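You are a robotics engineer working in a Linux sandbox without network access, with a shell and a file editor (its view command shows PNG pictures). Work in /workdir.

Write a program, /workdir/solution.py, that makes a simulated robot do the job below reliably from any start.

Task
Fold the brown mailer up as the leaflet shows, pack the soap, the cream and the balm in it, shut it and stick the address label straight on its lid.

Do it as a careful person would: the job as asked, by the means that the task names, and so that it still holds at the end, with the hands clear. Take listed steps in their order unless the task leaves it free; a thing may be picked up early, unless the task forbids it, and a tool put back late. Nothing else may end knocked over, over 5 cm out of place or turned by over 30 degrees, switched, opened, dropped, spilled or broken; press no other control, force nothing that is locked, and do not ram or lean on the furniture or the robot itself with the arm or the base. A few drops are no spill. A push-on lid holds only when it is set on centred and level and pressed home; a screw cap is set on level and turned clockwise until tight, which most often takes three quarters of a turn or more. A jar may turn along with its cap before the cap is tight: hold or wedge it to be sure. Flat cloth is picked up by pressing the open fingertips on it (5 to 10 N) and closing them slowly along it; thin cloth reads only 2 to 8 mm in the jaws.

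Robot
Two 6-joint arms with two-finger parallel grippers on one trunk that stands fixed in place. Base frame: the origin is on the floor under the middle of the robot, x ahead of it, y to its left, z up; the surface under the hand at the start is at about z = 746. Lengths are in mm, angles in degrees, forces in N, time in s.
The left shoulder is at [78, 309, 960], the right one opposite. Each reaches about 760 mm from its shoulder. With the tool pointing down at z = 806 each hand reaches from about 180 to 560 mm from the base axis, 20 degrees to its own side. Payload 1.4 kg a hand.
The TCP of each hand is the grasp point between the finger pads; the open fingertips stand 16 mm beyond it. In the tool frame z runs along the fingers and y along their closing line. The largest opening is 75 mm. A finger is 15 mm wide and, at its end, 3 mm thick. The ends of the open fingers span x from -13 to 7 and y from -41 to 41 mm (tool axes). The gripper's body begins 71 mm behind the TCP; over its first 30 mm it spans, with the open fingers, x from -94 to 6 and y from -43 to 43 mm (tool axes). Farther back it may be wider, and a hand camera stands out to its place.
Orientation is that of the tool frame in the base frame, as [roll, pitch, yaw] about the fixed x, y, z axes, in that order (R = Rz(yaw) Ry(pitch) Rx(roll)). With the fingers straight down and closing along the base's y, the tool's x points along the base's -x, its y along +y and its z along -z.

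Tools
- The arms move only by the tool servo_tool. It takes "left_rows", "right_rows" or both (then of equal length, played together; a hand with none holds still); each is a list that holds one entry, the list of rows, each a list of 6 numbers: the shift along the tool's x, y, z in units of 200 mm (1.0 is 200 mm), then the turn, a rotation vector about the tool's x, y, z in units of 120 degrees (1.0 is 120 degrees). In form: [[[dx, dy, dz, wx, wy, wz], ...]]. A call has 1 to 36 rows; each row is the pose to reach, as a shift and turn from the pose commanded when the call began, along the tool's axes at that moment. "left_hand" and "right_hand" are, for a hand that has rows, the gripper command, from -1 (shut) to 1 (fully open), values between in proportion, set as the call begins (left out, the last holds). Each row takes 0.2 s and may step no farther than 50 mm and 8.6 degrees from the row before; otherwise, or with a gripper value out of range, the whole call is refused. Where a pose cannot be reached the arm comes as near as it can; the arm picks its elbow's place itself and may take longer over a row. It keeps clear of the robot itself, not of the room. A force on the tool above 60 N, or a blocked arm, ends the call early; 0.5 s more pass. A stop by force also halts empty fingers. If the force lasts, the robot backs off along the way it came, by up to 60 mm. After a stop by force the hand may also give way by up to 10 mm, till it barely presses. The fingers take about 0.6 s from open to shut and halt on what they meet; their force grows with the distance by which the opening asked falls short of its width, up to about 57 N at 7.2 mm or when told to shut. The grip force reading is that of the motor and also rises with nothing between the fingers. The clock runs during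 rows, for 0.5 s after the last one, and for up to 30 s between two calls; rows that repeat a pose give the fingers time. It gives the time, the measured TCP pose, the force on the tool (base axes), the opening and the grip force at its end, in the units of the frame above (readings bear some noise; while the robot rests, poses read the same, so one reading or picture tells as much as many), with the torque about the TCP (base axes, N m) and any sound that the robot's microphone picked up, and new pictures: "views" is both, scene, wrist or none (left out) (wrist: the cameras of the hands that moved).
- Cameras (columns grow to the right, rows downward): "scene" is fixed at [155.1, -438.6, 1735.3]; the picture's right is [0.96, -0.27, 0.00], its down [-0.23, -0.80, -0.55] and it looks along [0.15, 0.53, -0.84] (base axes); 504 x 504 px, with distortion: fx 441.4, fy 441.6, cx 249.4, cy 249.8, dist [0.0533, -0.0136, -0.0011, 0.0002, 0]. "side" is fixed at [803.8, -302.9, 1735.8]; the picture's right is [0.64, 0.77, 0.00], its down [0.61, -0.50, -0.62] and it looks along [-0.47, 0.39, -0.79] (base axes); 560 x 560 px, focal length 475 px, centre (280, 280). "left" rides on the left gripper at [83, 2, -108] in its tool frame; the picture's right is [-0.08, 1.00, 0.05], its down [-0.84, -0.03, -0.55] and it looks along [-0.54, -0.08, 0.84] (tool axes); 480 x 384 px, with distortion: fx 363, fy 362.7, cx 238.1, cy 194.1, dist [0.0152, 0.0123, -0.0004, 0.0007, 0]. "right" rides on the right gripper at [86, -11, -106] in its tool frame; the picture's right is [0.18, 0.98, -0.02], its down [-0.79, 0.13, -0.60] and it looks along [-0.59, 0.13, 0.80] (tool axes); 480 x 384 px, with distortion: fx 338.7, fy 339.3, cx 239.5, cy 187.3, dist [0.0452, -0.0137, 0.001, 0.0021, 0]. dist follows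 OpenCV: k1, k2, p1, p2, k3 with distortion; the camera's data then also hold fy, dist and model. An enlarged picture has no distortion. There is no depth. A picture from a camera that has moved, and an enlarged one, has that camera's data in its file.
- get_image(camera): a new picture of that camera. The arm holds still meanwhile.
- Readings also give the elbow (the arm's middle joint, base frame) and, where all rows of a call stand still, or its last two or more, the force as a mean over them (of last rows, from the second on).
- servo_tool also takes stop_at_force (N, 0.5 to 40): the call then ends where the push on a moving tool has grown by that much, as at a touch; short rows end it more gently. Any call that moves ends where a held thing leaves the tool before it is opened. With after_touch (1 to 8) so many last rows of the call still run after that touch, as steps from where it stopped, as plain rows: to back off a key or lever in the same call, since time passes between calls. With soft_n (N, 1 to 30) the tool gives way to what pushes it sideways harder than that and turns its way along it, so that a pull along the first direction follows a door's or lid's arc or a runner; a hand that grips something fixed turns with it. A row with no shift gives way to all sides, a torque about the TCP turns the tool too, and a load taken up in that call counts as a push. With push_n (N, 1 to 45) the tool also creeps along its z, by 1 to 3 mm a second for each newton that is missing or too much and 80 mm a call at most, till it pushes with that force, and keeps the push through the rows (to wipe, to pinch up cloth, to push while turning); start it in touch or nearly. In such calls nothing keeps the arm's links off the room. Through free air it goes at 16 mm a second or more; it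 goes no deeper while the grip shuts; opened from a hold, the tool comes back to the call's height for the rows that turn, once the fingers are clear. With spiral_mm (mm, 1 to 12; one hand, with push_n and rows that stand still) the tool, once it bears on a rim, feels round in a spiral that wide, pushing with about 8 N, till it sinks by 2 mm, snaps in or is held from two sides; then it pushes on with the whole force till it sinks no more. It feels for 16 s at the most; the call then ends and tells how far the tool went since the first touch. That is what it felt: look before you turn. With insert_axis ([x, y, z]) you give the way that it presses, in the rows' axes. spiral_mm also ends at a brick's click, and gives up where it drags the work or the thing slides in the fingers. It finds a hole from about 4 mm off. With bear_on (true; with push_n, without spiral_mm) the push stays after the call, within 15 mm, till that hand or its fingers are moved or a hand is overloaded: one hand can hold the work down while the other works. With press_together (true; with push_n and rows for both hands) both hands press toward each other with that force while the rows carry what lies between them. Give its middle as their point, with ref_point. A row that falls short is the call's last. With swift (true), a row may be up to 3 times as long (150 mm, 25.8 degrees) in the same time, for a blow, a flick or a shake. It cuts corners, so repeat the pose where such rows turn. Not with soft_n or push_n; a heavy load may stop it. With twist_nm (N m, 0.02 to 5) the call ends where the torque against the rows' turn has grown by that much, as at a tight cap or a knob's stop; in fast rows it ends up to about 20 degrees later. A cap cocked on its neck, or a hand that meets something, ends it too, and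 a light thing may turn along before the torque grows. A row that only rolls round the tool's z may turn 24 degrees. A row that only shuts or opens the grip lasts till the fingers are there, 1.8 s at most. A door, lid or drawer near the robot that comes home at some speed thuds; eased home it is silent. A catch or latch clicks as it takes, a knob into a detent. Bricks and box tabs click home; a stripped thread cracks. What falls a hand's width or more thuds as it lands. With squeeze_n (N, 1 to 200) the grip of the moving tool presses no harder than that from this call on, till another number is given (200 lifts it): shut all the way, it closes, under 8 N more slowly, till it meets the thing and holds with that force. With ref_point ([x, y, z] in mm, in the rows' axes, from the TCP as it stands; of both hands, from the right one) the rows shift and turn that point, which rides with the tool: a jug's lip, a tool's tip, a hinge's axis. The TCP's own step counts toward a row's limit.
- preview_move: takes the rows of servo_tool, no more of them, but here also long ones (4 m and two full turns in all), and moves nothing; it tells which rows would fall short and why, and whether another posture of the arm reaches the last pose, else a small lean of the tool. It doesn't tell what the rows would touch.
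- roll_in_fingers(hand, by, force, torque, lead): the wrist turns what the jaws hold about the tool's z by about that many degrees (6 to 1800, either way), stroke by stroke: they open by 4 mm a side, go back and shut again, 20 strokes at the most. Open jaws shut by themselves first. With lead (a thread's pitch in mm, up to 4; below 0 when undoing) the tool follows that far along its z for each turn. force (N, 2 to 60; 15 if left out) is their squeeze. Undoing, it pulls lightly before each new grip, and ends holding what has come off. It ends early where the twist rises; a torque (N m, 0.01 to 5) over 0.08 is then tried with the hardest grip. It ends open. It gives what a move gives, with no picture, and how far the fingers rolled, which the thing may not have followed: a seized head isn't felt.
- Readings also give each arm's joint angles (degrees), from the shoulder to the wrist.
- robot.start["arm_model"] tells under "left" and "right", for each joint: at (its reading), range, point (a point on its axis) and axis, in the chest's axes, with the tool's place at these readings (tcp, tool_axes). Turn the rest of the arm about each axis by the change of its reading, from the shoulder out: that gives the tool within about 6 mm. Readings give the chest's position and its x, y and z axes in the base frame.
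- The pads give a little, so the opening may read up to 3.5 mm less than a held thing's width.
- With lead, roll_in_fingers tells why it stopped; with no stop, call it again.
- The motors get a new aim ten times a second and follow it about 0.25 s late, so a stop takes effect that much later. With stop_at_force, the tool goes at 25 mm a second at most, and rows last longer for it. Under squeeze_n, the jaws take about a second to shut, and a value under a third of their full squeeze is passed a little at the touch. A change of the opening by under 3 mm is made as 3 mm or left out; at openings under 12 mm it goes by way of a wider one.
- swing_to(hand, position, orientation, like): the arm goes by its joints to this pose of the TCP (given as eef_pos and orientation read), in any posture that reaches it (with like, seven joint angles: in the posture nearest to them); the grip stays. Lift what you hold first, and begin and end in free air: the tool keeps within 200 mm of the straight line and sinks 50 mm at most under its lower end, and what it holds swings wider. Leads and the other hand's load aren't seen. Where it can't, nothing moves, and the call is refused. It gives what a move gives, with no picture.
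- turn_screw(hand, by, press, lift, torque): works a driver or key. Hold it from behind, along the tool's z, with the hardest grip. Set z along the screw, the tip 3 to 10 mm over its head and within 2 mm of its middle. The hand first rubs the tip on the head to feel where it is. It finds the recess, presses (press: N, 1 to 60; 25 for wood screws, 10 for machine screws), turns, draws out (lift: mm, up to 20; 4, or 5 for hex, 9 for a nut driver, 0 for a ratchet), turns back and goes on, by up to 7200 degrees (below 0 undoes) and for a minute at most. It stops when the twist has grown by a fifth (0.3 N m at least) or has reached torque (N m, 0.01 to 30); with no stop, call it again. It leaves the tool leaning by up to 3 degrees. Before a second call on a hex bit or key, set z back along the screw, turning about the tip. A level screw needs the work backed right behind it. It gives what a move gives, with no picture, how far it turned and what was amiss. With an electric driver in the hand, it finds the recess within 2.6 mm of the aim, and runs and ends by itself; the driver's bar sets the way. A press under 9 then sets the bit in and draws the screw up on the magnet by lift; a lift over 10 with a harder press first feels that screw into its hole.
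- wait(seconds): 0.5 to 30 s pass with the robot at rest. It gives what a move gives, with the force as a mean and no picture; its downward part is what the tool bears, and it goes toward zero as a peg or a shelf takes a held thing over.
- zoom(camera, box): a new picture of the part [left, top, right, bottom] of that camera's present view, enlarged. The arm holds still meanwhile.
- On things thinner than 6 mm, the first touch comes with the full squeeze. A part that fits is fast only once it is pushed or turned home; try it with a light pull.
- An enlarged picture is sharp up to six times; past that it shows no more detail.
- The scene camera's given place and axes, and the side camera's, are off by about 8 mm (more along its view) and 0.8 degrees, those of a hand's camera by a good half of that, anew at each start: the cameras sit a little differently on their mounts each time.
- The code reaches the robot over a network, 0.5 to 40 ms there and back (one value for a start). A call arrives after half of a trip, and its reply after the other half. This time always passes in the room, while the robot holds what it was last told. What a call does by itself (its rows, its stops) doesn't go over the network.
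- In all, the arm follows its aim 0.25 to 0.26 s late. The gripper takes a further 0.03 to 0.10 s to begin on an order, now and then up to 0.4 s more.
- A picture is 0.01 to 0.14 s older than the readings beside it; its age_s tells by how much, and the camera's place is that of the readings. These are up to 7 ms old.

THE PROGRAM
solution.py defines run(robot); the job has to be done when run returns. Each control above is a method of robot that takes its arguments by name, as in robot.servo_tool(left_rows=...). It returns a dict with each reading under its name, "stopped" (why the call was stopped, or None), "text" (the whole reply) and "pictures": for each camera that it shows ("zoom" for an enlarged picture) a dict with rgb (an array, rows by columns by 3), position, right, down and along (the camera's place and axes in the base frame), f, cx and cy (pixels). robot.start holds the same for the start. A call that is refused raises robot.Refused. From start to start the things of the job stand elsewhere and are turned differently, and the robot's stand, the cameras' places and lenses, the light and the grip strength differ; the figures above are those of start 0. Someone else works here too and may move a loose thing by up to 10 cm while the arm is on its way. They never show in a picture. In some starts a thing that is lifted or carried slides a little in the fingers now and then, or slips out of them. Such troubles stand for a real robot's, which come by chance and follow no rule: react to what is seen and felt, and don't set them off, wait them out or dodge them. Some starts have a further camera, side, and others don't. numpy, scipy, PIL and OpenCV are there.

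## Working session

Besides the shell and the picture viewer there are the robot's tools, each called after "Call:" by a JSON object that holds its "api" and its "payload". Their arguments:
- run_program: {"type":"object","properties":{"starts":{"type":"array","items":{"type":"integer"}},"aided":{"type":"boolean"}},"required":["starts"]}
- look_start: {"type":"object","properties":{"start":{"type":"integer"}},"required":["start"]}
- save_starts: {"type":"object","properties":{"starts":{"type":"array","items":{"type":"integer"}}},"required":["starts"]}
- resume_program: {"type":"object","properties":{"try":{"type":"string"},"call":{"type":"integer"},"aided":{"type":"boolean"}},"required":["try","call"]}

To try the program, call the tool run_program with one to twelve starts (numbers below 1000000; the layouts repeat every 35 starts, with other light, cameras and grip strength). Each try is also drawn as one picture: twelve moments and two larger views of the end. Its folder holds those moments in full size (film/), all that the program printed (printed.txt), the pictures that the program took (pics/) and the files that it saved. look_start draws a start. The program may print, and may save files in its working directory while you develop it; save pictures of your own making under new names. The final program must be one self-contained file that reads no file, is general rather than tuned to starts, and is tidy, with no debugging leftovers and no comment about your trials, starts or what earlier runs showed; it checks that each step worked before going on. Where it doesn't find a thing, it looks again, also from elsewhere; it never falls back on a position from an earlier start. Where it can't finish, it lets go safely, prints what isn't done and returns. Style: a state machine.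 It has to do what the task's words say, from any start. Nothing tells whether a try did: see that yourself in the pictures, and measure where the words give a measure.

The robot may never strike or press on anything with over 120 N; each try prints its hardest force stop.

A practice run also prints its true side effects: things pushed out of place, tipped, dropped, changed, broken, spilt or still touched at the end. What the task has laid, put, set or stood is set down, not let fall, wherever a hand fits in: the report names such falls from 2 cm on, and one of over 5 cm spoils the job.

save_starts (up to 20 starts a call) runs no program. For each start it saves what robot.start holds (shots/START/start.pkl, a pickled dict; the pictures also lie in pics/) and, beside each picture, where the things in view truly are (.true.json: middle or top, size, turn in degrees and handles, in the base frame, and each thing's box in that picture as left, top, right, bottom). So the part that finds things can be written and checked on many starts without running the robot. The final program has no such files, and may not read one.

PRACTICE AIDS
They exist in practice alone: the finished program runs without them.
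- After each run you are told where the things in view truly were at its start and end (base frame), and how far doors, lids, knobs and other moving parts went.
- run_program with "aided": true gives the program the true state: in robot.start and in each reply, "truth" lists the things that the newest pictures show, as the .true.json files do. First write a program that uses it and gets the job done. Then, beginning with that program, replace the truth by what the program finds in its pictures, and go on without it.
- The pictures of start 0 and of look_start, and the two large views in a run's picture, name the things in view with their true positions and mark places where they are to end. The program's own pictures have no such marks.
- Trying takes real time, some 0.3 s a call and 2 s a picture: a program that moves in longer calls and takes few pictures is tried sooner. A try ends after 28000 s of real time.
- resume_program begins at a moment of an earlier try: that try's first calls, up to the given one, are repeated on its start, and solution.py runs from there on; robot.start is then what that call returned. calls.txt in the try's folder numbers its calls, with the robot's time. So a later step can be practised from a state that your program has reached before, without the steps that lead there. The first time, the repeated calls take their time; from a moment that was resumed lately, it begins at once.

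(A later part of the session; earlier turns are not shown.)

Call:
{"api": "resume_program", "payload": {"try": "082_start190", "call": 438, "aided": true}}

```text
start 190: the program ran to its end; ended at 971 s after 54 calls; force stops 0; side effects: none; picture: runs/092_start190/film.png
truly, at the start (base frame, mm): brown mailer middle [475.0, 45.0, 758.0], turned -72.0 degrees; soap middle [484.0, 372.0, 772.0], turned 83.0 degrees; brown mailer inside top [479.0, 46.0, 759.0], turned -72.0 degrees; cream middle [558.0, 443.0, 771.0], turned -29.0 degrees; balm middle [610.0, 507.0, 771.0], turned -12.0 degrees; address label middle [454.0, -439.0, 832.0], turned -91.0 degrees; brown mailer front wall middle [392.0, 18.0, 758.0], turned to 0.0 degrees (shut 90.0, open 0.0); brown mailer right front ear middle [429.0, -96.0, 758.0], turned to -0.0 degrees (shut 90.0, open 0.0); brown mailer left front ear middle [356.0, 133.0, 758.0], turned to -0.0 degrees (shut 90.0, open 0.0); brown mailer right outer wall middle [515.0, -79.0, 758.0], turned to -0.0 degrees (shut 90.0, open 0.0); brown mailer right wall top middle [526.0, -112.0, 758.0], turned to 0.0 degrees (shut 90.0, open 0.0); brown mailer left outer wall middle [436.0, 169.0, 758.0], turned to -0.0 degrees (shut 90.0, open 0.0); brown mailer right inner wall middle [536.0, -145.0, 758.0], turned to 0.0 degrees (shut 90.0, open 0.0); brown mailer left wall top middle [425.0, 202.0, 758.0], turned to 0.0 degrees (shut 90.0, open 0.0); brown mailer back wall middle [559.0, 72.0, 758.0], turned to -0.0 degrees (shut 90.0, open 0.0); brown mailer left inner wall middle [415.0, 235.0, 758.0], turned to 0.0 degrees (shut 90.0, open 0.0)
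truly, at the end (base frame, mm): brown mailer middle [401.0, 46.0, 758.0], turned -92.0 degrees; soap middle [396.0, 45.0, 787.0], turned -92.0 degrees; brown mailer inside top [405.0, 46.0, 759.0], turned -92.0 degrees; address label middle [454.0, -439.0, 832.0], turned -91.0 degrees; brown mailer right wall top middle [398.0, -49.0, 821.0], turned to 81.4 degrees (shut 90.0, open 0.0); brown mailer right front ear middle [366.0, -48.0, 788.0], turned to 89.5 degrees (shut 90.0, open 0.0); brown mailer right lid wing middle [400.0, -40.0, 795.0], turned to 91.1 degrees (shut 90.0, open 0.0); brown mailer right inner wall middle [398.0, -45.0, 791.0], turned to 97.8 degrees (shut 90.0, open 0.0); brown mailer right outer wall middle [398.0, -52.0, 790.0], turned to 89.6 degrees (shut 90.0, open 0.0); brown mailer lid middle [401.0, 46.0, 819.0], turned to 91.5 degrees (shut 90.0, open 0.0); brown mailer front wall middle [344.0, 48.0, 789.0], turned to 89.4 degrees (shut 90.0, open 0.0); brown mailer tuck flap middle [347.0, 48.0, 788.0], turned to 88.1 degrees (shut 90.0, open 0.0); brown mailer back wall middle [457.0, 45.0, 790.0], turned to 90.9 degrees (shut 90.0, open 0.0); brown mailer left wall top middle [403.0, 142.0, 821.0], turned to 81.4 degrees (shut 90.0, open 0.0); brown mailer left lid wing middle [404.0, 133.0, 795.0], turned to 91.4 degrees (shut 90.0, open 0.0); brown mailer left inner wall middle [403.0, 138.0, 791.0], turned to 97.9 degrees (shut 90.0, open 0.0)
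truly, parts that move: brown mailer front wall turns from 90 (shut) to 0 (open) degrees: 0 at the start, 0 to 89.9 on the way, 89.4 at the end; brown mailer right front ear turns from 90 (shut) to 0 (open) degrees: -0 at the start, -0 to 89.5 on the way, 89.5 at the end; brown mailer left front ear turns from 90 (shut) to 0 (open) degrees: -0 at the start, -0 to 89.7 on the way, 89.7 at the end; brown mailer right outer wall turns from 90 (shut) to 0 (open) degrees: -0 at the start, -0 to 89.6 on the way, 89.6 at the end; brown mailer right wall top turns from 90 (shut) to 0 (open) degrees: 0 at the start, 0 to 81.4 on the way, 81.4 at the end; brown mailer left outer wall turns from 90 (shut) to 0 (open) degrees: -0 at the start, -0 to 89.6 on the way, 89.6 at the end; brown mailer right inner wall turns from 90 (shut) to 0 (open) degrees: 0 at the start, 0 to 97.9 on the way, 97.8 at the end; brown mailer left wall top turns from 90 (shut) to 0 (open) degrees: 0 at the start, 0 to 81.4 on the way, 81.4 at the end
```

```bash
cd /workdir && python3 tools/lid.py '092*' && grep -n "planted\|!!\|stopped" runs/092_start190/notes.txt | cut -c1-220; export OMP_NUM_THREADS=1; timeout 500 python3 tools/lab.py
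```

```text
092_start190 
  438 lid box?,?,y? frontNone backNone: 54/None 66/None 80/None 93/None 104/None 110/None 110/None wing free l 110/3 110/6 110/10 110/17 112/27 112/37 112/46 113/54 113/62 113/67 104/67 101/76 97/82 94/86 pressed 88/91 pressed 88/91 off  88/91 
  492 peel box401,46,y-2 front90 back91:
22:[465 926s] planted l at [66.3 -3.2 -2.7] err [ 2.2  1.8 -4.5] F [ 1.7 -0.3 13.9] w 0.00 TRUE box[401, 47, 758] yaw-1 tilt0
27:[471 931s] !! {'stopped': 'stopped in row 3 (right hand): the held thing left the tool; the commanded pose is now the measured one'}
0 [344.0, -276.0] 2.0  (1, 20) 40 55 0 0.77 | 1 [335.0, -360.0] -33.0  (1, 20) 55 55 0 0.26
2 [342.0, -487.0] 9.0  (-1, 0) 50 60 30 3.09 | 3 [410.0, -227.0] -30.0  (1, 10) 60 55 0 0.12
4 [390.0, -364.0] 10.0  (-1, 0) 50 60 30 3.11 | 5 [472.0, -374.0] -9.0  (1, 20) 60 55 0 0.12
6 [470.0, -373.0] -18.0  (1, 10) 60 55 0 0.12 | 7 [435.0, -372.0] 20.0  (1, 20) 45 55 0 1.18
8 [341.0, -453.0] 13.0  (-1, 0) 50 60 30 3.15 | 9 [366.0, -465.0] 3.0  (-1, 0) 50 60 30 3.05
10 [482.0, -319.0] -13.0  (1, 10) 60 55 0 0.12 | 11 [353.0, -322.0] 0.0  (1, 20) 40 55 0 1.13
12 [506.0, -427.0] 10.0  (1, 20) 60 55 0 0.15 | 13 [416.0, -419.0] 15.0  (-1, 10) 60 60 30 3.01
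14 [381.0, -447.0] -22.0  (1, 20) 45 55 0 0.56 | 15 [454.0, -439.0] -1.0  (1, 20) 50 55 0 0.48
16 [416.0, -331.0] 1.0  (1, 20) 40 55 0 0.63 | 17 [401.0, -457.0] 15.0  (-1, 10) 55 60 30 3.02
18 [392.0, -375.0] -29.0  (1, 20) 60 55 0 0.13 | 19 [329.0, -423.0] 4.0  (-1, -10) 50 60 30 3.23
20 [313.0, -273.0] -11.0  (1, 40) 40 40 30 4.49 | 21 [322.0, -402.0] -4.0  (1, 40) 40 40 30 4.41
22 [404.0, -263.0] 7.0  (1, 20) 45 55 0 0.54 | 23 [487.0, -317.0] -29.0  (1, -10) 60 55 0 0.12
24 [350.0, -440.0] -4.0  (-1, -10) 55 60 30 3.01 | 25 [403.0, -281.0] 18.0  (1, 20) 40 55 0 1.16
26 [399.0, -298.0] 4.0  (1, 20) 40 55 0 0.66 | 27 [427.0, -403.0] -17.0  (1, 20) 60 55 0 0.24
28 [467.0, -269.0] 43.0  (-1, 30) 55 55 45 3.33 | 29 [403.0, -496.0] -3.0  (1, 20) 40 55 0 0.82
30 [385.0, -327.0] -15.0  (1, 20) 55 55 0 0.25 | 31 [374.0, -398.0] 9.0  (-1, 0) 50 60 30 3.05
32 [479.0, -431.0] -36.0  (1, -10) 60 55 0 0.12 | 33 [486.0, -333.0] 16.0  (1, 20) 50 55 0 0.43
34 [387.0, -275.0] 21.0  (-1, 0) 40 60 30 3.38 | 
```

```bash
cd /workdir && export OMP_NUM_THREADS=1; grep -n "label" runs/089_start196/notes.txt | cut -c1-220 | head -20; python3 tools/lab.py 21 20 19; sed -n 1,200p src/d_plan.py
```

```text
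18:[36 47s] found address label [ 324.1 -397.6] err [ 0.   1.   0.6 -0.1] [0. 0.]
317:[503 960s] found address label [ 325.5 -397.7] err [ 1.4  0.9 -0.5 -0.1] [0. 0.]
318:[503 960s] label plan (-1, -40) 40 55 15 9.56
319:[503 960s] FAILURE the label is out of the right hand's reach ['state_peel', 'plan_label']
322:[515 983s] found address label [ 325.1 -398.5] err [ 1.   0.1 -0.8 -0.1] [0. 0.]
323:[515 983s] label plan (-1, -40) 40 55 15 9.55
324:[515 983s] FAILURE the label is out of the right hand's reach ['state_peel', 'plan_label']
327:[527 1001s] found address label [ 325.6 -397.6] err [ 1.5  1.  -0.7 -0.1] [0. 0.]
328:[527 1001s] label plan (-1, -40) 40 55 15 9.56
329:[527 1001s] FAILURE the label is out of the right hand's reach ['state_peel', 'plan_label']
332:[539 1017s] found address label [ 325.  -398.6] err [ 0.9  0.  -0.9 -0.1] [0. 0.]
333:[539 1017s] label plan (-1, -40) 40 55 15 9.55
334:[539 1017s] FAILURE the label is out of the right hand's reach ['state_peel', 'plan_label']
337:[551 1034s] found address label [ 325.3 -398.2] err [ 1.2  0.5 -0.7 -0.1] [0. 0.]
338:[551 1034s] label plan (-1, -40) 40 55 15 9.56
339:[551 1034s] FAILURE the label is out of the right hand's reach ['state_peel', 'plan_label']
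342:[563 1051s] found address label [ 325.  -398.3] err [ 0.9  0.4 -0.9 -0.1] [0. 0.]
343:[563 1051s] label plan (-1, -40) 40 55 15 9.56
344:[563 1051s] FAILURE the label is out of the right hand's reach ['state_peel', 'plan_label']
21 [322.0, -402.0] -4.0  (1, 40) 40 40 30 4.41
(26, -9) (-1, -40, 40) 1.21 q[-66  32 127  50  43   0] margin 38 plate 5 table 48 mate 534 bottom 38 boxes [16, -3, 6, 29]
(18, -9) (-1, -40, 40) 1.15 q[-65  32 127  49  43   2] margin 39 plate 11 table 48 mate 534 bottom 38 boxes [20, -1, 6, 21]
(10, -11) (1, 40, 40) 0.93 q[ 22  10 167 -12 142 -57] margin 8 plate 4 table 46 mate 468 bottom 38 boxes [6, 128, 4, 13]
(-45, 90) (1, 10, 40) 0.00 q[ -7 -36 154  22  98 -92] margin 21 plate 101 table 162 mate 486 bottom 38 boxes [37, 148, 88, 91]
20 [313.0, -273.0] -11.0  (1, 40) 40 40 30 4.49 | (26, -9) (1, 50, 40) 4.18 q[ 53  41 121  62 134  13] margin 26 plate 1 table 33 mate 303 bottom 38 boxes [11, 124, 4, 21]
(18, -9) (1, 50, 40) 0.69 q[ 52  41 121  62 135  11] margin 26 plate 8 table 33 mate 309 bottom 38 boxes [18, 124, 4, 15]
(10, -11) (1, 40, 40) 0.67 q[ 52  31 130  49 136   1] margin 39 plate 7 table 46 mate 321 bottom 38 boxes [15, 124, 4, 13]
(-45, 90) (1, -40, 40) 0.00 q[-14 -42 156  29  48 -94] margin 19 plate 87 table 162 mate 470 bottom 38 boxes [37, 106, 85, 88]
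19 [329.0, -423.0] 4.0  (-1, -10) 50 60 30 3.23
(26, -9) (-1, -10, 40) 0.31 q[-66   8 144  23  50  17] margin 31 plate 12 table 75 mate 534 bottom 38 boxes [16, 21, 9, 32]
(18, -9) (-1, -10, 45) 0.32 q[-67  10 145  20  45  17] margin 30 plate 12 table 74 mate 534 bottom 38 boxes [16, 17, 10, 27]
(10, -11) (-1, -10, 40) 0.22 q[-63   9 144  20  50  22] margin 31 plate 13 table 73 mate 533 bottom 38 boxes [22, 20, 6, 17]
(-45, 90) (1, 40, 40) 0.00 q[  7 -19 157   4 132 -87] margin 18 plate 96 table 147 mate 498 bottom 38 boxes [37, 148, 85, 85]
from c_rig import *  # DEV


# ---------------------------------------------------------------- room to move

def hand_spheres(opening):
    """Spheres (x, y, z, radius) in tool axes that fill the gripper and its camera."""
    spheres = []
    for z in (14.5, 11.5, 8.5, 5.5, 2, -2, -7, -13, -21, -31, -42, -53):
        r = np.interp(z, FINGER_Z, FINGER_HALF) / 2
        back = np.interp(z, (-53, -46, -33, 16), (-95, -73, -53, -6))
        for x in np.linspace(6.5 - r, back + 1.3 * r, 2 + int((6.5 - back) / (8 + 2 * r))):
            spheres += [(x, s * (opening / 2 + r), z, r + 0.5) for s in (1, -1)]
    reach = max(39, opening / 2 + 24) - 11
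    spheres += [(x, y, -74, 14) for x in np.linspace(-4, -85, 4) for y in np.linspace(-reach, reach, 4)]
    spheres += [(-44, 0, z, 30) for z in (-105, -135)] + [(-80, 0, -98, 17), (84, 0, -120, 21)]
    spheres += [(x, 0, -120, 9) for x in (-5, 15, 35, 55)]
    return np.array(spheres, float)


LINK_BLEND = np.array([np.eye(5)[i] * (1 - s) + np.eye(5)[i + 1] * s for i in (0, 1) for s in np.arange(0, 1, 0.2)]
                      + list(np.eye(5)[2:]))
LINK_RADII = vec(48, 38, 38, 38, 48, 52, 42, 38, 38, 38, 44, 40, 48)


def body_spheres(arm, poses, opening=0.0, loaded=False):
    """Centres (pose, sphere, 3) and radii of the whole arm at these tool poses, and its joints' margins."""
    poses = np.asarray(poses)
    q, joints = arm.posture(poses)
    hand = np.vstack([hand_spheres(opening), *arm.load * loaded])
    centres = hand[:, :3] @ np.swapaxes(poses[..., :3, :3], -1, -2) + poses[..., None, :3, 3]
    return np.concatenate([centres, LINK_BLEND @ joints], -2), np.r_[hand[:, 3], LINK_RADII], arm.chain.margin(q)


Block = namedtuple("Block", "place half")


def box_distance(points, place, half):
    d = np.abs(apply(inv(place), points)) - half
    return np.linalg.norm(np.maximum(d, 0), axis=-1) + np.minimum(d.max(-1), 0)


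def plate_gap(arm, q, opening, push=np.zeros(3)):
    """Room left before the robot would refuse these postures as too near its own mounting plate."""
    tools = arm.chain.links(q + arm.lead(q, push))[0]
    hand = hand_spheres(opening)
    hand = np.vstack([hand[hand[:, 3] > 6], (-44, 0, -175, 38)])
    centres = hand[:, :3] @ np.swapaxes(tools[..., :3, :3], -1, -2) + tools[..., None, :3, 3]
    plate = frame(p=arm.chain.points[0] * vec(1, 0, 1) - 80 * EZ)
    return (box_distance(centres, plate, vec(126, 430, 36)) - hand[:, 3]).min(-1)


def sphere_gap(a, ra, b, rb):
    """Least gap between two sets of spheres; leading axes broadcast."""
    a, b = a.astype(np.float32), b.astype(np.float32)
    d2 = (a * a).sum(-1)[..., :, None] + (b * b).sum(-1)[..., None, :] - 2 * a @ np.swapaxes(b, -1, -2)
    return (np.sqrt(np.maximum(d2, 0)) - (ra[:, None] + rb).astype(np.float32)).min((-1, -2))


def card_distance(points, place, angles, skip=()):
    """Distance of points from the mailer's panels."""
    best = np.full(points.shape[:-1], 90.0)
    for name, t in folded(angles).items():
        if name not in skip:
            p = apply(inv(place @ t), points)
            above = np.maximum(np.abs(p[..., 2] - MID) - MID, 0)
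            near = above < best
            beside = PANELS[name].outside(p[near][:, :2])
            best[near] = np.minimum(best[near], np.where(above[near] > 0, np.hypot(above[near], np.maximum(beside, 0)),
                                                         np.maximum(beside, -6)))
    return best


# How far (mm) a degree of each joint moves the hand.
LEVER = vec(8, 8, 7, 4.5, 3.5, 2)


def joint_line(a, b):
    return np.linspace(a, b, 2 + int(np.linalg.norm((b - a) * LEVER) / 7))[1:]


def search_way(start, goal, free):
    """Corners of a free way in joint space, found by growing a tree from each end."""
    random = np.random.default_rng(0)
    trees = [[(start, None)], [(goal, None)]]

    def grow(tree, aim):
        i = int(np.argmin([np.linalg.norm((aim - q) * LEVER) for q, _ in tree]))
        line = joint_line(tree[i][0], aim)
        count = 0
        for first in range(0, len(line), 12):
            if count == first:
                count += int(np.cumprod(free(line[first:first + 12])).sum())
        if count > 2 or count == len(line):
            tree.append((line[-1 if count == len(line) else count - 2], i))
        return count == len(line)

    def branch(tree, i):
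        return [] if i is None else [tree[i][0]] + branch(tree, tree[i][1])

    for turn in range(1500):
        near, far = trees[turn % 2], trees[1 - turn % 2]
        aim = near[random.integers(len(near))][0] + random.normal(size=6) * random.choice((20, 50, 110)) / LEVER
        if grow(near, aim) and grow(far, aim):
            way = branch(trees[0], -1)[::-1] + branch(trees[1], -1)[1:]
            short = [0]
            while short[-1] < len(way) - 1:
                short.append(next(k for k in range(len(way) - 1, short[-1], -1)
                                  if k == short[-1] + 1 or free(joint_line(way[short[-1]], way[k])).all()))
            return [way[k] for k in short]
    return None


def leaning(heading, tilt, spin):
    """Tool axes with the wrist leant by tilt toward heading and the camera toward about spin (degrees)."""
    return rot(rot(EZ, heading) @ EY, tilt) @ rot(EZ, spin + 180) @ DOWN


def all_leanings():
    turns = []
    for tilt in range(0, 101, 11):
        count = max(1, round(32 * math.sin(math.radians(tilt))))
        turns += [leaning(360 * i / count, tilt, spin) for i in range(count) for spin in range(0, 360, 18)]
    return np.array(turns)


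LEANINGS = all_leanings()
STANCES = np.array([leaning(spin, tilt, spin) for spin in range(0, 360, 10) for tilt in range(-30, 31, 10)])


def poses_at(points, turns, spot=TIP):
    """Tool poses with these axes that bring the tool's spot to the points."""
    poses = np.tile(np.eye(4), (len(turns), 1, 1))
    poses[:, :3, :3], poses[:, :3, 3] = turns, points - turns @ spot
    return poses


def turn_between(a, b):
    """Angles (degrees) between each of the axes a and each of the axes b."""
    return np.degrees(np.arccos(np.clip((a.reshape(-1, 9) @ b.reshape(-1, 9).T - 1) / 2, -1, 1)))
```

```bash
cd /workdir && cat src/e_survey.py
```

```text
from d_plan import *  # DEV


# ---------------------------------------------------------------- the bench

def other(hand):
    return HANDS[1 - HANDS.index(hand)]


class Bench:
    """What is known of the table, and the moves that any step may use."""

    def __init__(self, robot):
        self.rig = Rig(robot)
        self.arms = self.rig.arms
        self.place = self.seen_place = None
        self.angles, self.seen_angles = dict.fromkeys(PANELS, 0.0), dict.fromkeys(PANELS, 0.0)
        self.walls, self.shaken, self.trusted = [], False, []
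        self.obstacles = {}
        self.holds, self.grasp = {}, None
        self.goods, self.packed, self.burdens, self.label = {}, [], {}, None

    def boxes(self):
        """Place and half sizes of all that the hands keep clear of, the robot's own plate included."""
        left, right = (apply(arm.foot(arm.errors), arm.chain.points[0]) for arm in self.arms.values())
        x, y, z = (left + right) / 2
        turn = math.degrees(math.atan2(right[0] - left[0], left[1] - right[1]))
        return [(placed(x, y, turn, z - 74), vec(112, 424, 30)), *self.obstacles.values()]

    def room(self, hand, poses, opening=0.0):
        """Per pose, the room (mm) to the table, each thing on it, the other arm and the joints' ends.

        The fingertips' room to the mailer is also given by itself, as they may stand astride a wall.
        """
        arm, mate = self.arms[hand], self.arms[other(hand)]
        centres, radii, margin = body_spheres(arm, poses, opening, True)
        theirs, their_radii, _ = body_spheres(mate, mate.pose, mate.opening)
        free = [centres[..., 2]] + [box_distance(centres, place, half) for place, half in self.boxes()]
        if self.place is not None:
            card = card_distance(centres, self.place, self.angles)
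            free += [card, card + 100 * (radii > 4)]
        return np.stack([(f - radii).min(-1) for f in free]
                        + [6 * margin, sphere_gap(centres, radii, theirs, their_radii) - 10,
                           plate_gap(arm, arm.posture(poses)[0], opening)], -1)

    def route(self, hand, target, opening):
        """Row poses through free air to the target; it goes over or round what is in the way."""
        arm = self.arms[hand]
        start = arm.goal
        ends = np.minimum(12.0, self.room(hand, [start, target], opening) - 1.5)

        def spare(poses):
            away = np.array([np.linalg.norm(poses[:, :3, 3] - p[:3, 3], axis=1) for p in (start, target)])
            need = np.minimum(12.0, np.min(ends[:, None] + 0.1 * np.maximum(away - 60, 0)[..., None], 0))
            return (self.room(hand, poses, opening) - need).min(-1)

        for height, back in ((0, 0), (50, 0), (100, 0), (0, 70), (160, 0), (130, 70), (220, 0), (200, 100), (280, 0)):
            exits = [backed(p, back) for p in (start, target)]
            over = [shifted(p, EZ * max(0, height - apply(p, TIP)[2])) for p in exits]
            stops = [start, *(self.within_reach(hand, p) for p in (exits[0], *over, exits[1])), target]
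            path = [p for a, b in zip(stops, stops[1:]) if np.abs(gap(a, b)).max() > 0.05
                    for p in self.rig.sweep(hand, a, b)] or [target]
            fine = np.array([blend(a, b, s) for a, b in zip([start] + path, path) for s in (0.25, 0.5, 0.75, 1)])
            if spare(fine).min() >= 0:
                return path
        corners = search_way(*arm.posture([start, target])[0], lambda q: spare(arm.poses(q)) >= 0)
        note("search", hand, corners is not None and len(corners), ends.min(1), ends.argmin(1))  # TRACE
        if corners is None:
            raise Failure(f"there is no free way for the {hand} hand")
        path = [start]
        for a, b in zip(corners, corners[1:]):
            leg = arm.poses(joint_line(a, b))
            for pose, after in zip(leg, leg[1:]):
                if steps_between(path[-1], after, 40, 7) > 1:
                    path.append(pose)
            path += [leg[-1]] * 2
        return path[1:-2] + [target]

    def within_reach(self, hand, pose):
        arm = self.arms[hand]
        for _ in range(6):
            q = arm.posture(pose)[0]
            if q[2] > 0:
                break
            pose = shifted(pose, 25 * unit((apply(arm.stand, arm.chain.points[0]) - pose[:3, 3]) * vec(1, 1, 0)))
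        if arm.chain.margin(q) > 3:
            return pose
        return arm.true_pose(np.clip(q, arm.chain.low + 3, arm.chain.high - 3), 0.0)

    def go(self, hand, target, grip=None, then=(), speed=60):
        """Travel to the target, then on along straight lines through the poses in then."""
        arm = self.arms[hand]
        target = arm.relaxed(target, 2)
        path = self.route(hand, target, max(arm.opening, grip or 0))
        if grip is not None and grip < arm.opening - 6 and self.room(hand, arm.goal, 0).min() < 12:
            # The fingers may still be astride something: they shut once they are away from it.
            self.rig.play({hand: path})
            path = [target] * 2
        if then:
            path += [target] + through(target, then, speed)
        self.rig.play({hand: path}, None if grip is None else {hand: grip})

    def peer(self, hand, pose):
        """The hand camera's picture from this pose, once the arm has come to rest."""
        self.go(hand, pose, 0, [pose])
        return self.rig.picture(hand)

    def rest_pose(self, hand):
        return self.arms[hand].true_pose(vec(-35, -8, 112, 68, 90, 0), 0.0)

    def park(self, hand):
        self.go(hand, self.rest_pose(hand), 0)

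    def make_way(self, hand):
        """The other hand draws back, unless it holds the mailer."""
        mate = other(hand)
        if mate not in self.holds and steps_between(self.arms[mate].goal, self.rest_pose(mate), 20, 10) > 1:
            self.park(mate)

    def find_blank(self):
        """Place the flat blank by the fixed cameras, and those cameras by the blank."""
        found = {}
        for camera in self.rig.fixed:
            view = self.rig.picture(camera)
            ahead = placed(400, 0, 0)
            place, _ = search_blank(view, inv(ahead) @ view.pose, (200, 300), np.arange(-180, 180, 3), 5)
            place = ahead @ place
            view = self.rig.close_up(camera, apply(place, cut_edges({})[0] * 1.08))
            place = place @ search_blank(view, inv(place) @ view.pose, (24, 24), np.arange(-4, 4.1), 2)[0]
            seen, _, good, share = fit_camera(view, inv(place) @ view.pose, {}, [25, 25, 15, 1, 1, 2],
                                              [6, 4, 3, 2, 1.5, 1.2])
            note("blank", camera, good, share, place[:2, 3])  # TRACE
            if good > 130 and share > 0.35:
                found[camera] = (good, place, seen)
        if not found:
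            return False
        self.place = self.seen_place = max(found.values(), key=lambda f: f[0])[1]
        for camera, (_, _, seen) in found.items():
            self.rig.fixed[camera].pose = self.place @ seen
        self.trusted = list(found)
        return True

    def recentre(self, hand):
        """Shift the work frame, which a distant camera has placed only roughly, onto the base as this arm finds it."""
        arm = self.arms[hand]
        shift = -arm.errors[16:19] * vec(1, 1, 0)
        arm.errors[16:19] += shift
        self.place = self.seen_place = shifted(self.place, shift)
        self.obstacles = {name: Block(shifted(b.place, shift), b.half) for name, b in self.obstacles.items()}
        for camera in self.trusted:
            self.rig.fixed[camera].pose = shifted(self.rig.fixed[camera].pose, shift)

    def sight_blank(self, hand, view, wide):
        """Measure the hand camera's pose against the flat blank and keep it for the arm's calibration."""
        arm = self.arms[hand]
        pose = inv(self.place) @ view.pose
        if wide:
            pose = inv(search_blank(view, pose, (70, 70), np.arange(-10.5, 10.6, 1.5), 3)[0]) @ pose
        seen, info, good, share = fit_camera(view, pose, {}, [30, 30, 30, 5, 5, 5], [8, 6, 4, 3, 2, 1.5, 1.2])
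        note("sight", hand, good, share, gap(inv(self.place) @ arm.pose, seen @ inv(arm.eye())))  # TRACE
        if good < 60 or share < 0.62:
            return not wide and self.sight_blank(hand, view, True)
        spread = 3 * np.linalg.inv(info + 1e-6 * np.eye(6)) + np.diag([0.3] * 3 + [0.05] * 3) ** 2
        arm.sights.append((arm.q, arm.slack, self.place, seen, np.linalg.cholesky(np.linalg.inv(spread)).T))
        return True

    def calibrate(self, hand):
        """Look at the blank from many sides, to learn where this hand truly is."""
        arm, s = self.arms[hand], SIGN[hand]
        views, arm.sights = [], []
        for x, y, z, heading, tilt, spin in (
                (-20, 90, 190, 0, 0, 180), (0, 110, 140, 90, 20, 120), (30, 130, 100, 90, 10, 75),
                (60, 120, 80, 80, 40, 170), (-30, 150, 80, 90, 50, 215), (-20, 60, 90, 100, 40, 270),
                (-50, 0, 110, 180, 35, 260), (20, -40, 120, 0, 0, 225), (-60, -70, 100, 270, 15, 170),
                (-60, 40, 90, 190, 40, 90), (110, 60, 110, 180, 25, 100), (60, 40, 100, 20, 20, 165),
                (-80, 80, 75, 0, 15, 190)):
            tip = self.place[:3, 3] + vec(x, s * y, z)
            options = [tip_pose(tip, leaning(s * heading, tilt * k, s * (180 + (spin - 180) * k)))
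                       for k in (1, 0.85, 0.7, 0.5, 0.3)] + [tip_pose(tip, leaning(s * 150, 25, s * 170))]
            usable = np.flatnonzero(self.room(hand, options).min(-1) > 20)
            if not len(usable):
                continue
            views.append(self.peer(hand, options[usable[0]]))
            if len(views) in (3, 8):
                arm.trace_fingers(views)
            if self.sight_blank(hand, views[-1], len(arm.sights) < 5):
                misfit = arm.calibrate()
        if len(arm.sights) < 6 or np.median(misfit) > 4:
            raise Failure(f"the {hand} hand's camera does not make out the blank")
        card = apply(self.place, plan_grid((-100, -80), (220, 80), 10, THICK))
        pixels = [(view, view.project(card, view.pose)) for view in views]
        arm.tint = np.median(np.vstack([sample(v.layers, px)[sample(v.free, px) > 0.99] for v, px in pixels]), 0)
        note("calibrated", hand, misfit, arm.errors)  # TRACE
```

```bash
cd /workdir && export OMP_NUM_THREADS=1; cat tools/data.py; ls runs/089_start196/ | tr '\n' ' '; cat src/z_dev.py | head -90
```

```text
"""offline access to logged pictures with the program's own classes"""
import sys,pickle,os,glob,numpy as np,json,time
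sys.path.insert(0,'/workdir/tools')
from sheet import sheet
src='\n'.join(l for f in sorted(glob.glob('/workdir/src/[a-z]_*.py')) for l in open(f).read().split('\n') if not l.endswith('# DEV'))
open('/tmp/all.py','w').write(src); G={'__name__':'sol','CHECKPOINT':''}; exec(compile(src,'/tmp/all.py','exec'),G)
globals().update({k:v for k,v in G.items() if k!='__name__'}); thaw=G['_thaw']
from logs import load
def job_of(run,k=0,cls='Labeller'):
    f=sorted(glob.glob(f'/workdir/runs/{run}/ck_*.pkl'),key=lambda f:int(f.split('_')[-1][:-4]))[k]
    c=G.get('Job',G[cls]); job=c.__new__(c); job.__dict__.update(thaw(pickle.load(open(f,'rb'))[1])); job.arms=job.rig.arms; return job
def view_of(job,e):
    for h,a in job.arms.items(): a.q,a.slack,a.opening=e['q'][h]
    (c,p),=e['reply']['pictures'].items()
    if c in HANDS: return c,job.arms[c].view(p)
    v=View(p); c=min(e['fixed'],key=lambda k:np.linalg.norm(e['fixed'][k][:2,3]-v.pose[:2,3])); v.pose=job.rig.fixed[c].pose; return c,v
def pics(L): return [e for e in L if e['reply'].get('pictures')]
def all_truth(L):
    T={}
    for e in L:
        for t in e['reply'].get('truth',[]): T.setdefault(t['name'],t)
    return T
def work_from_true(job,T):
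    m=T['brown mailer']; return job.place@inv(placed(*m['centre'][:2],m['yaw']+90,m['centre'][2]-1.5))
calls.txt ck_0.pkl ck_113.pkl ck_147.pkl ck_162.pkl ck_183.pkl ck_202.pkl ck_210.pkl ck_218.pkl ck_240.pkl ck_265.pkl ck_270.pkl ck_278.pkl ck_286.pkl ck_298.pkl ck_315.pkl ck_325.pkl ck_332.pkl ck_342.pkl ck_349.pkl ck_359.pkl ck_366.pkl ck_376.pkl ck_385.pkl ck_407.pkl ck_442.pkl ck_458.pkl ck_501.pkl ck_509.pkl ck_521.pkl ck_533.pkl ck_545.pkl ck_557.pkl ck_75.pkl film film.png log.pkl notes.txt pics printed.txt solution.py 
# ---------------------------------------------------------------- development only
import pickle, base64, zlib, time, traceback
np.set_printoptions(precision=1, suppress=True, linewidth=250)
DEV = dict(calls=0, log=[], notes=[], truth=None, clock=0)
def note(*a):
    if not ''.join(map(str, a)).strip(): return
    DEV['notes'].append('[%d %.0fs] ' % (DEV['calls'], DEV['clock']) + ' '.join('%.2f' % x if isinstance(x, float) else str(x) for x in a))
def trace(rig, tool, args, reply):
    DEV['calls'] += 1
    DEV['clock'] = reply.get('clock', DEV['clock'])
    if 'truth' in reply: DEV['truth'] = reply['truth']
    odd = {k: v for k, v in reply.items() if v and not any(w in k for w in ('text', 'clock', 'stops so', 'stopped in', '_eef', '_orient', 'force', '_torque', '_grip', 'joint', 'elbow', 'chest', 'truth', 'pictures'))}
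    if odd and tool not in ('zoom',): note('!!', odd)
    job = DEV.get('job')
    if reply.get('pictures') and 'MOCK' not in globals():
        reply = dict(reply); reply['pictures'] = {c: dict(p) for c, p in reply['pictures'].items()}
        with open('rgb.bin', 'ab') as f:
            for p in reply['pictures'].values():
                a = np.asarray(p['rgb'], np.uint8); p['rgb'] = (f.tell(), a.shape); f.write(a.tobytes())
    DEV['log'].append(dict(n=DEV['calls'], tool=tool, reply=reply, pose={h: a.pose for h, a in rig.arms.items()}, goal={h: a.goal for h, a in rig.arms.items()},
        aim={h: a.aim for h, a in rig.arms.items()}, eye={h: a.eye() for h, a in rig.arms.items()}, q={h: (a.q, a.slack, a.opening) for h, a in rig.arms.items()}, fixed={c: v.pose for c, v in rig.fixed.items()},
        place=getattr(job, 'place', None), angles=dict(getattr(job, 'angles', {})), wall=time.time()))
def tr(*names):
    out = []
    for t in DEV['truth'] or []:
        n = t['name'].replace('brown mailer ', '').replace(' wall', '').replace('left ', 'L').replace('right ', 'R')
        if 'now' in t and 'mailer' in t['name'] and (abs(t['now'] - DEV.setdefault('last', {}).get(n, 0)) > 1.5 or n in names):
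            out.append('%s=%.0f' % (n, t['now'])); DEV['last'][n] = t['now']
        if n == 'brown mailer':
            b = 'box%s yaw%.0f tilt%s' % ([int(v) for v in t['centre']], t['yaw'] + 90, t['tilt'])
            if b != DEV.get('lastbox'): out.append(b)
            DEV['lastbox'] = b
    return 'TRUE ' + ' '.join(sorted(out))
def lean_of(p):
    z = -p[:3, 2]; heading = math.degrees(math.atan2(z[1], z[0])); tilt = math.degrees(math.acos(np.clip(z[2], -1, 1)))
    x = rot(rot(EZ, heading) @ EY, -tilt) @ p[:3, 0]
    return '%.0f/%.0f/%.0f' % (heading, tilt, math.degrees(math.atan2(x[1], x[0])))
def true_angles():
    return {t['name'][13:].replace(' wall', '').replace('lid wing', 'wing').replace('tuck flap', 'tuck').replace('lid tuck', 'tuck'): t['now'] for t in DEV['truth'] or [] if 'now' in t and 'mailer' in t['name']}
def true_place(job):
    t = thing('brown mailer')
    if t: return job.W @ placed(*t['centre'][:2], t['yaw'] + 90, job.z0)
def anchor(job):
    t = thing('brown mailer')
    if t: job.z0 = t['centre'][2] - 1.5; job.W = job.place @ inv(placed(*t['centre'][:2], t['yaw'] + 90, job.z0))
def check(job, name, block):
    t = thing(name)
    if t and hasattr(job, 'W'):
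        P = job.W @ placed(*t['centre'][:2], t['yaw'] + 90 * ('label' in name or 'board' in name), t['centre'][2])
        note('found', name, block.place[:2, 3], 'err', np.r_[(block.place - P)[:3, 3], wrap(heading_of(block.place) - heading_of(P), 180)], (np.sort(2 * block.half[:2]) - np.sort(t['size'][:2])) * ('label' not in name))
    else: note('found', name, block.place[:3, 3], heading_of(block.place), 2 * block.half)
def st(job, tag, h, spot=TIP):
    a = job.arms[h]; m = inv(job.place)
    note(tag, h[0], 'at', apply(m @ a.pose, spot), 'err', apply(m @ a.pose, spot) - apply(m @ a.goal, spot), 'F', a.force, 'w', a.opening, tr())
def _freeze(o):
    if isinstance(o, View):
        return ('@View', {k: (v.shape if k == 'rgb' else v) for k, v in o.__dict__.items() if k not in ('layers', 'free')})
    if isinstance(o, Block): return ('@@', *o)
    if isinstance(o, Burden): return ('@#', *o)
    if isinstance(o, dict): return {k: _freeze(v) for k, v in o.items()}
    if isinstance(o, (list, tuple)): return type(o)(_freeze(v) for v in o)
    if globals().get(type(o).__name__) is type(o) and hasattr(o, '__dict__'):
        return ('@' + type(o).__name__, {k: _freeze(v) for k, v in o.__dict__.items() if k != 'robot'})
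    return o
def _thaw(o):
    if isinstance(o, tuple) and len(o) == 3 and isinstance(o[0], str) and o[0] == '@#': return Burden(*o[1:])
    if isinstance(o, tuple) and len(o) == 3 and isinstance(o[0], str) and o[0] == '@@': return Block(*o[1:])
    if isinstance(o, tuple) and len(o) == 2 and isinstance(o[0], str) and o[0][0] == '@':
        c = globals()[o[0][1:]]; x = c.__new__(c); x.__dict__.update({k: _thaw(v) for k, v in o[1].items()})
        if c is View: x.rgb = np.zeros(x.rgb, np.uint8)
        return x
    if isinstance(o, dict): return {k: _thaw(v) for k, v in o.items()}
    if isinstance(o, (list, tuple)): return type(o)(_thaw(v) for v in o)
    return o
def checkpoint(job, name):
    pickle.dump((DEV['calls'], _freeze(job.__dict__)), open('ck_%d.pkl' % DEV['calls'], 'wb'))
    note('== CHECKPOINT', name, tr()); open('notes.txt', 'w').write('\n'.join(DEV['notes']) + '\n')
def revive(cls, robot):
    if not CHECKPOINT:
        job = cls(robot)
    else:
        DEV['calls'], d = min((pickle.loads(zlib.decompress(base64.b64decode(c))) for c in CHECKPOINT.split()),
            key=lambda c: sum(np.abs(a[1]['q'] - np.array(robot.start[h + '_joint angles'])[JOINTS]).sum() for h, a in c[1]['rig'][1]['arms'].items()))
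        job = cls.__new__(cls); job.__dict__.update(_thaw(d)); job.rig.robot = robot; job.arms = job.rig.arms; job.visits = Counter(job.visits)
    DEV['job'] = job
    for a in job.arms.values(): a.__dict__.setdefault('push', np.zeros(3)); a.__dict__.setdefault('load', [])
    for k, v in dict(seen_place=job.place, seen_angles=dict(job.angles), shaken=False, burdens={}, flaws=[], goods={n: b for n, b in job.obstacles.items() if n in CARTONS}, walls=[s for s in HANDS if job.angles.get(s + ' inner', 0) > 70]).items(): job.__dict__.setdefault(k, v)
    return job
def snap(job, size=190, cams=('scene', 'side'), at=(30, 0, 40)):
```

```bash
cd /workdir && export OMP_NUM_THREADS=1; cat > /tmp/t1.py <<'EOF'
import sys; sys.path.insert(0,'/workdir/tools')
from data import *
job=job_of('089_start196',-4)
print(job.state, job.label.place[:3,3], heading_of(job.label.place), job.boxes()[0][0][:3,3], job.place[:3,3], list(job.obstacles))
print(job.arms['right'].errors[16:])
tilts=range(25,71,5)
for w in (1,-1):
    print('way',w, list(tilts))
    for b in range(-80,81,10):
        s=np.max([job.strain('right',[job.at_feeder(w,b,t,28,*k) for t in tilts],job.angles,28,PANELS,False) for k in ((12,-8),(-45,90))],0)
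        lay=[np.max([job.strain('right',[job.at_lid(w,b,t,*k,0,job.place@placed(0,0,turn)) for t in range(40,71,5)],job.angles,28,PANELS,False) for k in ((75,90),(97,18),(124,20))],0).min() for turn in (-30,-15,0,15,30,45,60,90)]
        print('%4d'%b,' '.join('%4.1f'%x for x in s),' | ',' '.join('%4.1f'%x for x in lay), why(job,'right',job.at_feeder(w,b,40,28,12,-8),job.angles,28)[:52])
EOF
python3 /tmp/t1.py
```

```text
('peel',) [ 325.1 -398.5   74.7] -4.132357228411219 [70.6  3.1 97.3] [398.4  21.2   0. ] ['right', 'leaflet', 'label', 'feeder', 'board']
[10.2  2.8  2.8  0.1 -1.1 -0.1  0.2  3.2 -2.9  0.1 -0.1 -0.4]
way 1 [25, 30, 35, 40, 45, 50, 55, 60, 65, 70]
 -80  7.6  7.3  6.9  6.5  6.2  6.1  6.1  6.1  6.1  6.0  |   5.5  5.4  5.0  0.4  6.6  6.6  8.5 10.9 q[-63  55 106  96  54 146] margin -28 plate 5 table 
 -70  8.4  8.0  7.6  7.1  6.7  6.2  5.8  5.4  5.4  5.5  |   1.0  4.1  0.8  0.0  0.4  7.1  6.6 10.9 q[-64  45 115  85  50 153] margin -35 plate -10 tabl
 -60  8.7  8.6  8.4  8.0  7.5  7.0  6.5  6.5  6.5  6.5  |   0.2  0.0  0.0  0.0  0.0  6.1  6.3 10.9 q[-65  35 125  74  47 161] margin -43 plate -18 tabl
 -50  8.0  8.5  8.5  8.4  8.6  8.1  7.6  7.0  7.6  7.5  |   0.0  0.0  0.0  0.0  0.0  4.1  7.3  7.5 q[-65  24 135  62  45 170] margin -52 plate -15 tabl
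 -40  7.2  7.6  8.0  8.5  8.4  8.0  8.4  8.5  7.8  8.0  |   0.0  0.0  0.0  0.0  0.0  0.3  6.0  5.9 q[ -64   11  145   49   43 -178] margin -60 plate -1
 -30  6.3  6.6  7.0  7.5  8.0  8.5  8.3  7.5  7.8  7.9  |   0.1  0.0  0.0  0.0  0.0  0.0  4.5  6.9 q[ -61   -3  155   35   44 -163] margin -45 plate -1
 -20  5.3  5.6  5.9  6.2  6.6  7.1  7.7  8.3  8.3  7.8  |   0.0  0.0  0.0  0.0  0.0  0.0  0.6  7.9 q[ -55  -19  165   22   49 -145] margin -27 plate -1
 -10  4.3  4.5  4.7  5.2  5.6  6.1  6.7  7.2  7.8  7.6  |   0.0  0.0  0.0  0.0  0.0  0.0  0.3  7.1 q[ -44  -35  173   13   59 -127] margin -9 plate -12
   0  0.6  4.1  4.7  5.2  5.7  6.1  6.5  7.6 10.8 12.4  |   0.5  0.0  0.0  0.0  0.0  0.0  0.1  5.7 q[ -28  -47  179    8   76 -110] margin -4 plate -13
  10  0.8  4.1  4.7  5.2  5.7  6.1  7.1 10.6 12.1 12.7  |  10.9  0.1  0.0  0.0  0.0  0.0  0.0  4.6 q[ -8 -45 181   1  98 -94] margin -6 plate -13 table
  20  0.8  4.1  4.6  5.0  5.4  5.7  6.1 11.3 13.1 13.7  |  10.9 10.9  0.0  0.0  0.0  0.0  0.0  0.9 q[  8 -27 181 -11 118 -81] margin -6 plate -10 table
  30  1.1  0.8  4.2  4.6  4.9  5.2  5.7  6.1  8.2  9.5  |  10.9 10.9  4.6  0.0  0.0  0.0  0.0  4.1 q[ 18  -7 176 -17 133 -68] margin -1 plate -5 table 
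  40  1.3  0.7  0.8  4.1  4.7  5.3  5.8  6.3  7.0  7.6  |  10.9 10.9 10.9  4.1  0.7  0.9  0.8  4.0 q[ 24   8 168 -12 143 -55] margin 7 plate 2 table 48
  50  1.6  1.1  4.0  4.6  5.2  5.8  6.4  6.8  7.1  7.5  |  10.9 10.9 10.9 10.9  4.8  4.9  5.0  4.4 q[ 26  21 159   1 151 -40] margin 16 plate -5 table 
  60  1.8  1.5  1.3  1.1  0.9  4.1  4.6  5.1  5.6  6.2  |  10.9 10.9 10.9 10.9  6.0  6.8  6.8  6.2 q[ 26  34 147  19 156 -23] margin 22 plate 12 table 
  70  1.7  1.7  1.7  1.6  1.4  4.2  4.7  5.2  5.9  6.6  |  10.9 10.9 10.9 10.9 10.9  6.8  7.8  6.8 q[ 25  47 134  41 159  -3] margin 19 plate 17 table 
  80  2.8  2.7  2.7  2.6  4.3  4.8  5.4  5.9  6.5  7.1  |  10.9 10.9 10.9 10.9 10.9 10.9  7.0  6.9 q[ 23  61 120  65 159  19] margin 19 plate 6 table -
way -1 [25, 30, 35, 40, 45, 50, 55, 60, 65, 70]
 -80  6.0  6.0  6.1  6.1  6.2  6.2  6.3  6.4  6.5  6.5  |   6.1  5.9  5.0  0.7  0.9 10.9 10.9 10.9 q[-56  72  86  97  47 -32] margin -9 plate 40 table 
 -70  5.4  5.1  5.2  5.2  5.3  5.3  5.4  5.6  5.7  5.8  |   5.5  5.3  4.5  0.2  0.3  4.2 10.9 10.9 q[-59  63  96  85  45 -25] margin 3 plate 35 table -
 -60  4.3  4.3  4.2  4.2  4.3  4.4  4.5  4.8  5.0  5.2  |   6.1  4.8  4.2  0.0  0.0  0.0  5.5 10.9 q[-61  53 106  73  44 -16] margin 15 plate 28 table 
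 -50  2.1  2.2  2.4  2.6  2.8  3.1  3.4  4.0  4.8  5.2  |   5.8  4.9  4.1  0.1  0.0  0.0  0.0 10.9 q[-63  42 117  60  43  -8] margin 28 plate 21 table 
 -40  1.3  1.1  1.1  1.1  1.4  1.8  2.2  2.7  4.8  5.8  |   5.8  5.0  4.1  0.1  0.0  0.0  0.0 10.9 q[-64  32 127  46  44   2] margin 42 plate 12 table 
 -30  1.1  0.9  4.0  4.1  4.2  4.4  4.5  4.6  4.8  5.8  |   6.5  5.3  4.3  0.3  0.0  0.0  0.0  4.6 q[-65  20 138  33  45  11] margin 37 plate 2 table 6
 -20  4.2  4.7  5.1  5.1  5.2  5.2  5.2  5.3  5.4  5.9  |   8.1  5.8  4.6  0.4  0.0  0.0  0.0  0.0 q[-65   9 148  21  48  21] margin 27 plate -12 table
 -10  1.0  4.6  5.1  5.6  6.0  6.3  6.3  6.4  6.4  6.4  |   8.5  7.0  5.0  0.8  0.0  0.0  0.0  0.0 q[-63  -3 157  10  53  31] margin 18 plate -17 table
   0  0.8  4.4  4.9  5.4  5.8  6.4  6.9  7.2  7.4  7.5  |   6.8  8.0  5.8  4.3  0.1  0.0  0.0  0.0 q[-59 -16 166   2  60  41] margin 9 plate -15 table 
  10  0.7  4.3  4.9  5.3  5.8  6.3  6.8  7.1  7.3  7.5  |   5.7  7.9  7.1  5.0  0.5  0.0  0.0  0.0 q[-52 -30 174  -2  71  51] margin 1 plate -14 table 
  20  0.8  4.2  4.8  5.3  5.7  6.1  6.4  7.0 11.9 13.7  |   6.3  6.3  7.9  6.1  4.1  0.0  0.0  0.0 q[-40 -44 179  -1  87  62] margin -4 plate -14 table
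  30  1.0  4.1  4.5  4.9  5.4  5.9  7.6 10.7 12.1 12.9  |  10.9  6.0  7.1  7.0  4.8  0.5  0.5  0.0 q[-22 -51 182   1 109  74] margin -7 plate -9 table 
  40  1.2  4.1  4.7  5.2  5.7  6.1  6.6 10.8 12.2 12.9  |  10.9 10.9  5.8  8.0  6.0  0.8  4.1  0.0 q[ -3 -41 182  -2 131  90] margin -7 plate -13 table
  50  1.5  4.0  4.5  4.9  5.4  5.9  6.4  6.9  9.0 14.5  |  10.9 10.9  7.5  6.2  7.2  4.6  0.8  0.0 q[ 11 -19 176  -1 149 112] margin -1 plate -9 table 
  60  5.2  5.4  5.7  6.0  6.4  6.9  7.4  8.1  8.6  8.1  |  10.9 10.9 10.9  6.8  6.9  6.1  0.3  0.0 q[ 20   3 165  18 158 143] margin -25 plate -12 tabl
  70  7.1  7.5  8.0  8.5  8.4  7.9  8.4  8.5  7.9  8.2  |  10.9 10.9 10.9 10.9  6.5  7.6  1.1  0.7 q[ 25  26 151  44 159 177] margin -59 plate -10 tabl
  80  8.5  8.5  8.1  7.7  7.2  6.7  6.9  7.2  7.4  7.4  |  10.9 10.9 10.9 10.9  8.4  6.8  6.6  5.1 q[  26   43  139   66  156 -158] margin -40 plate -1
```

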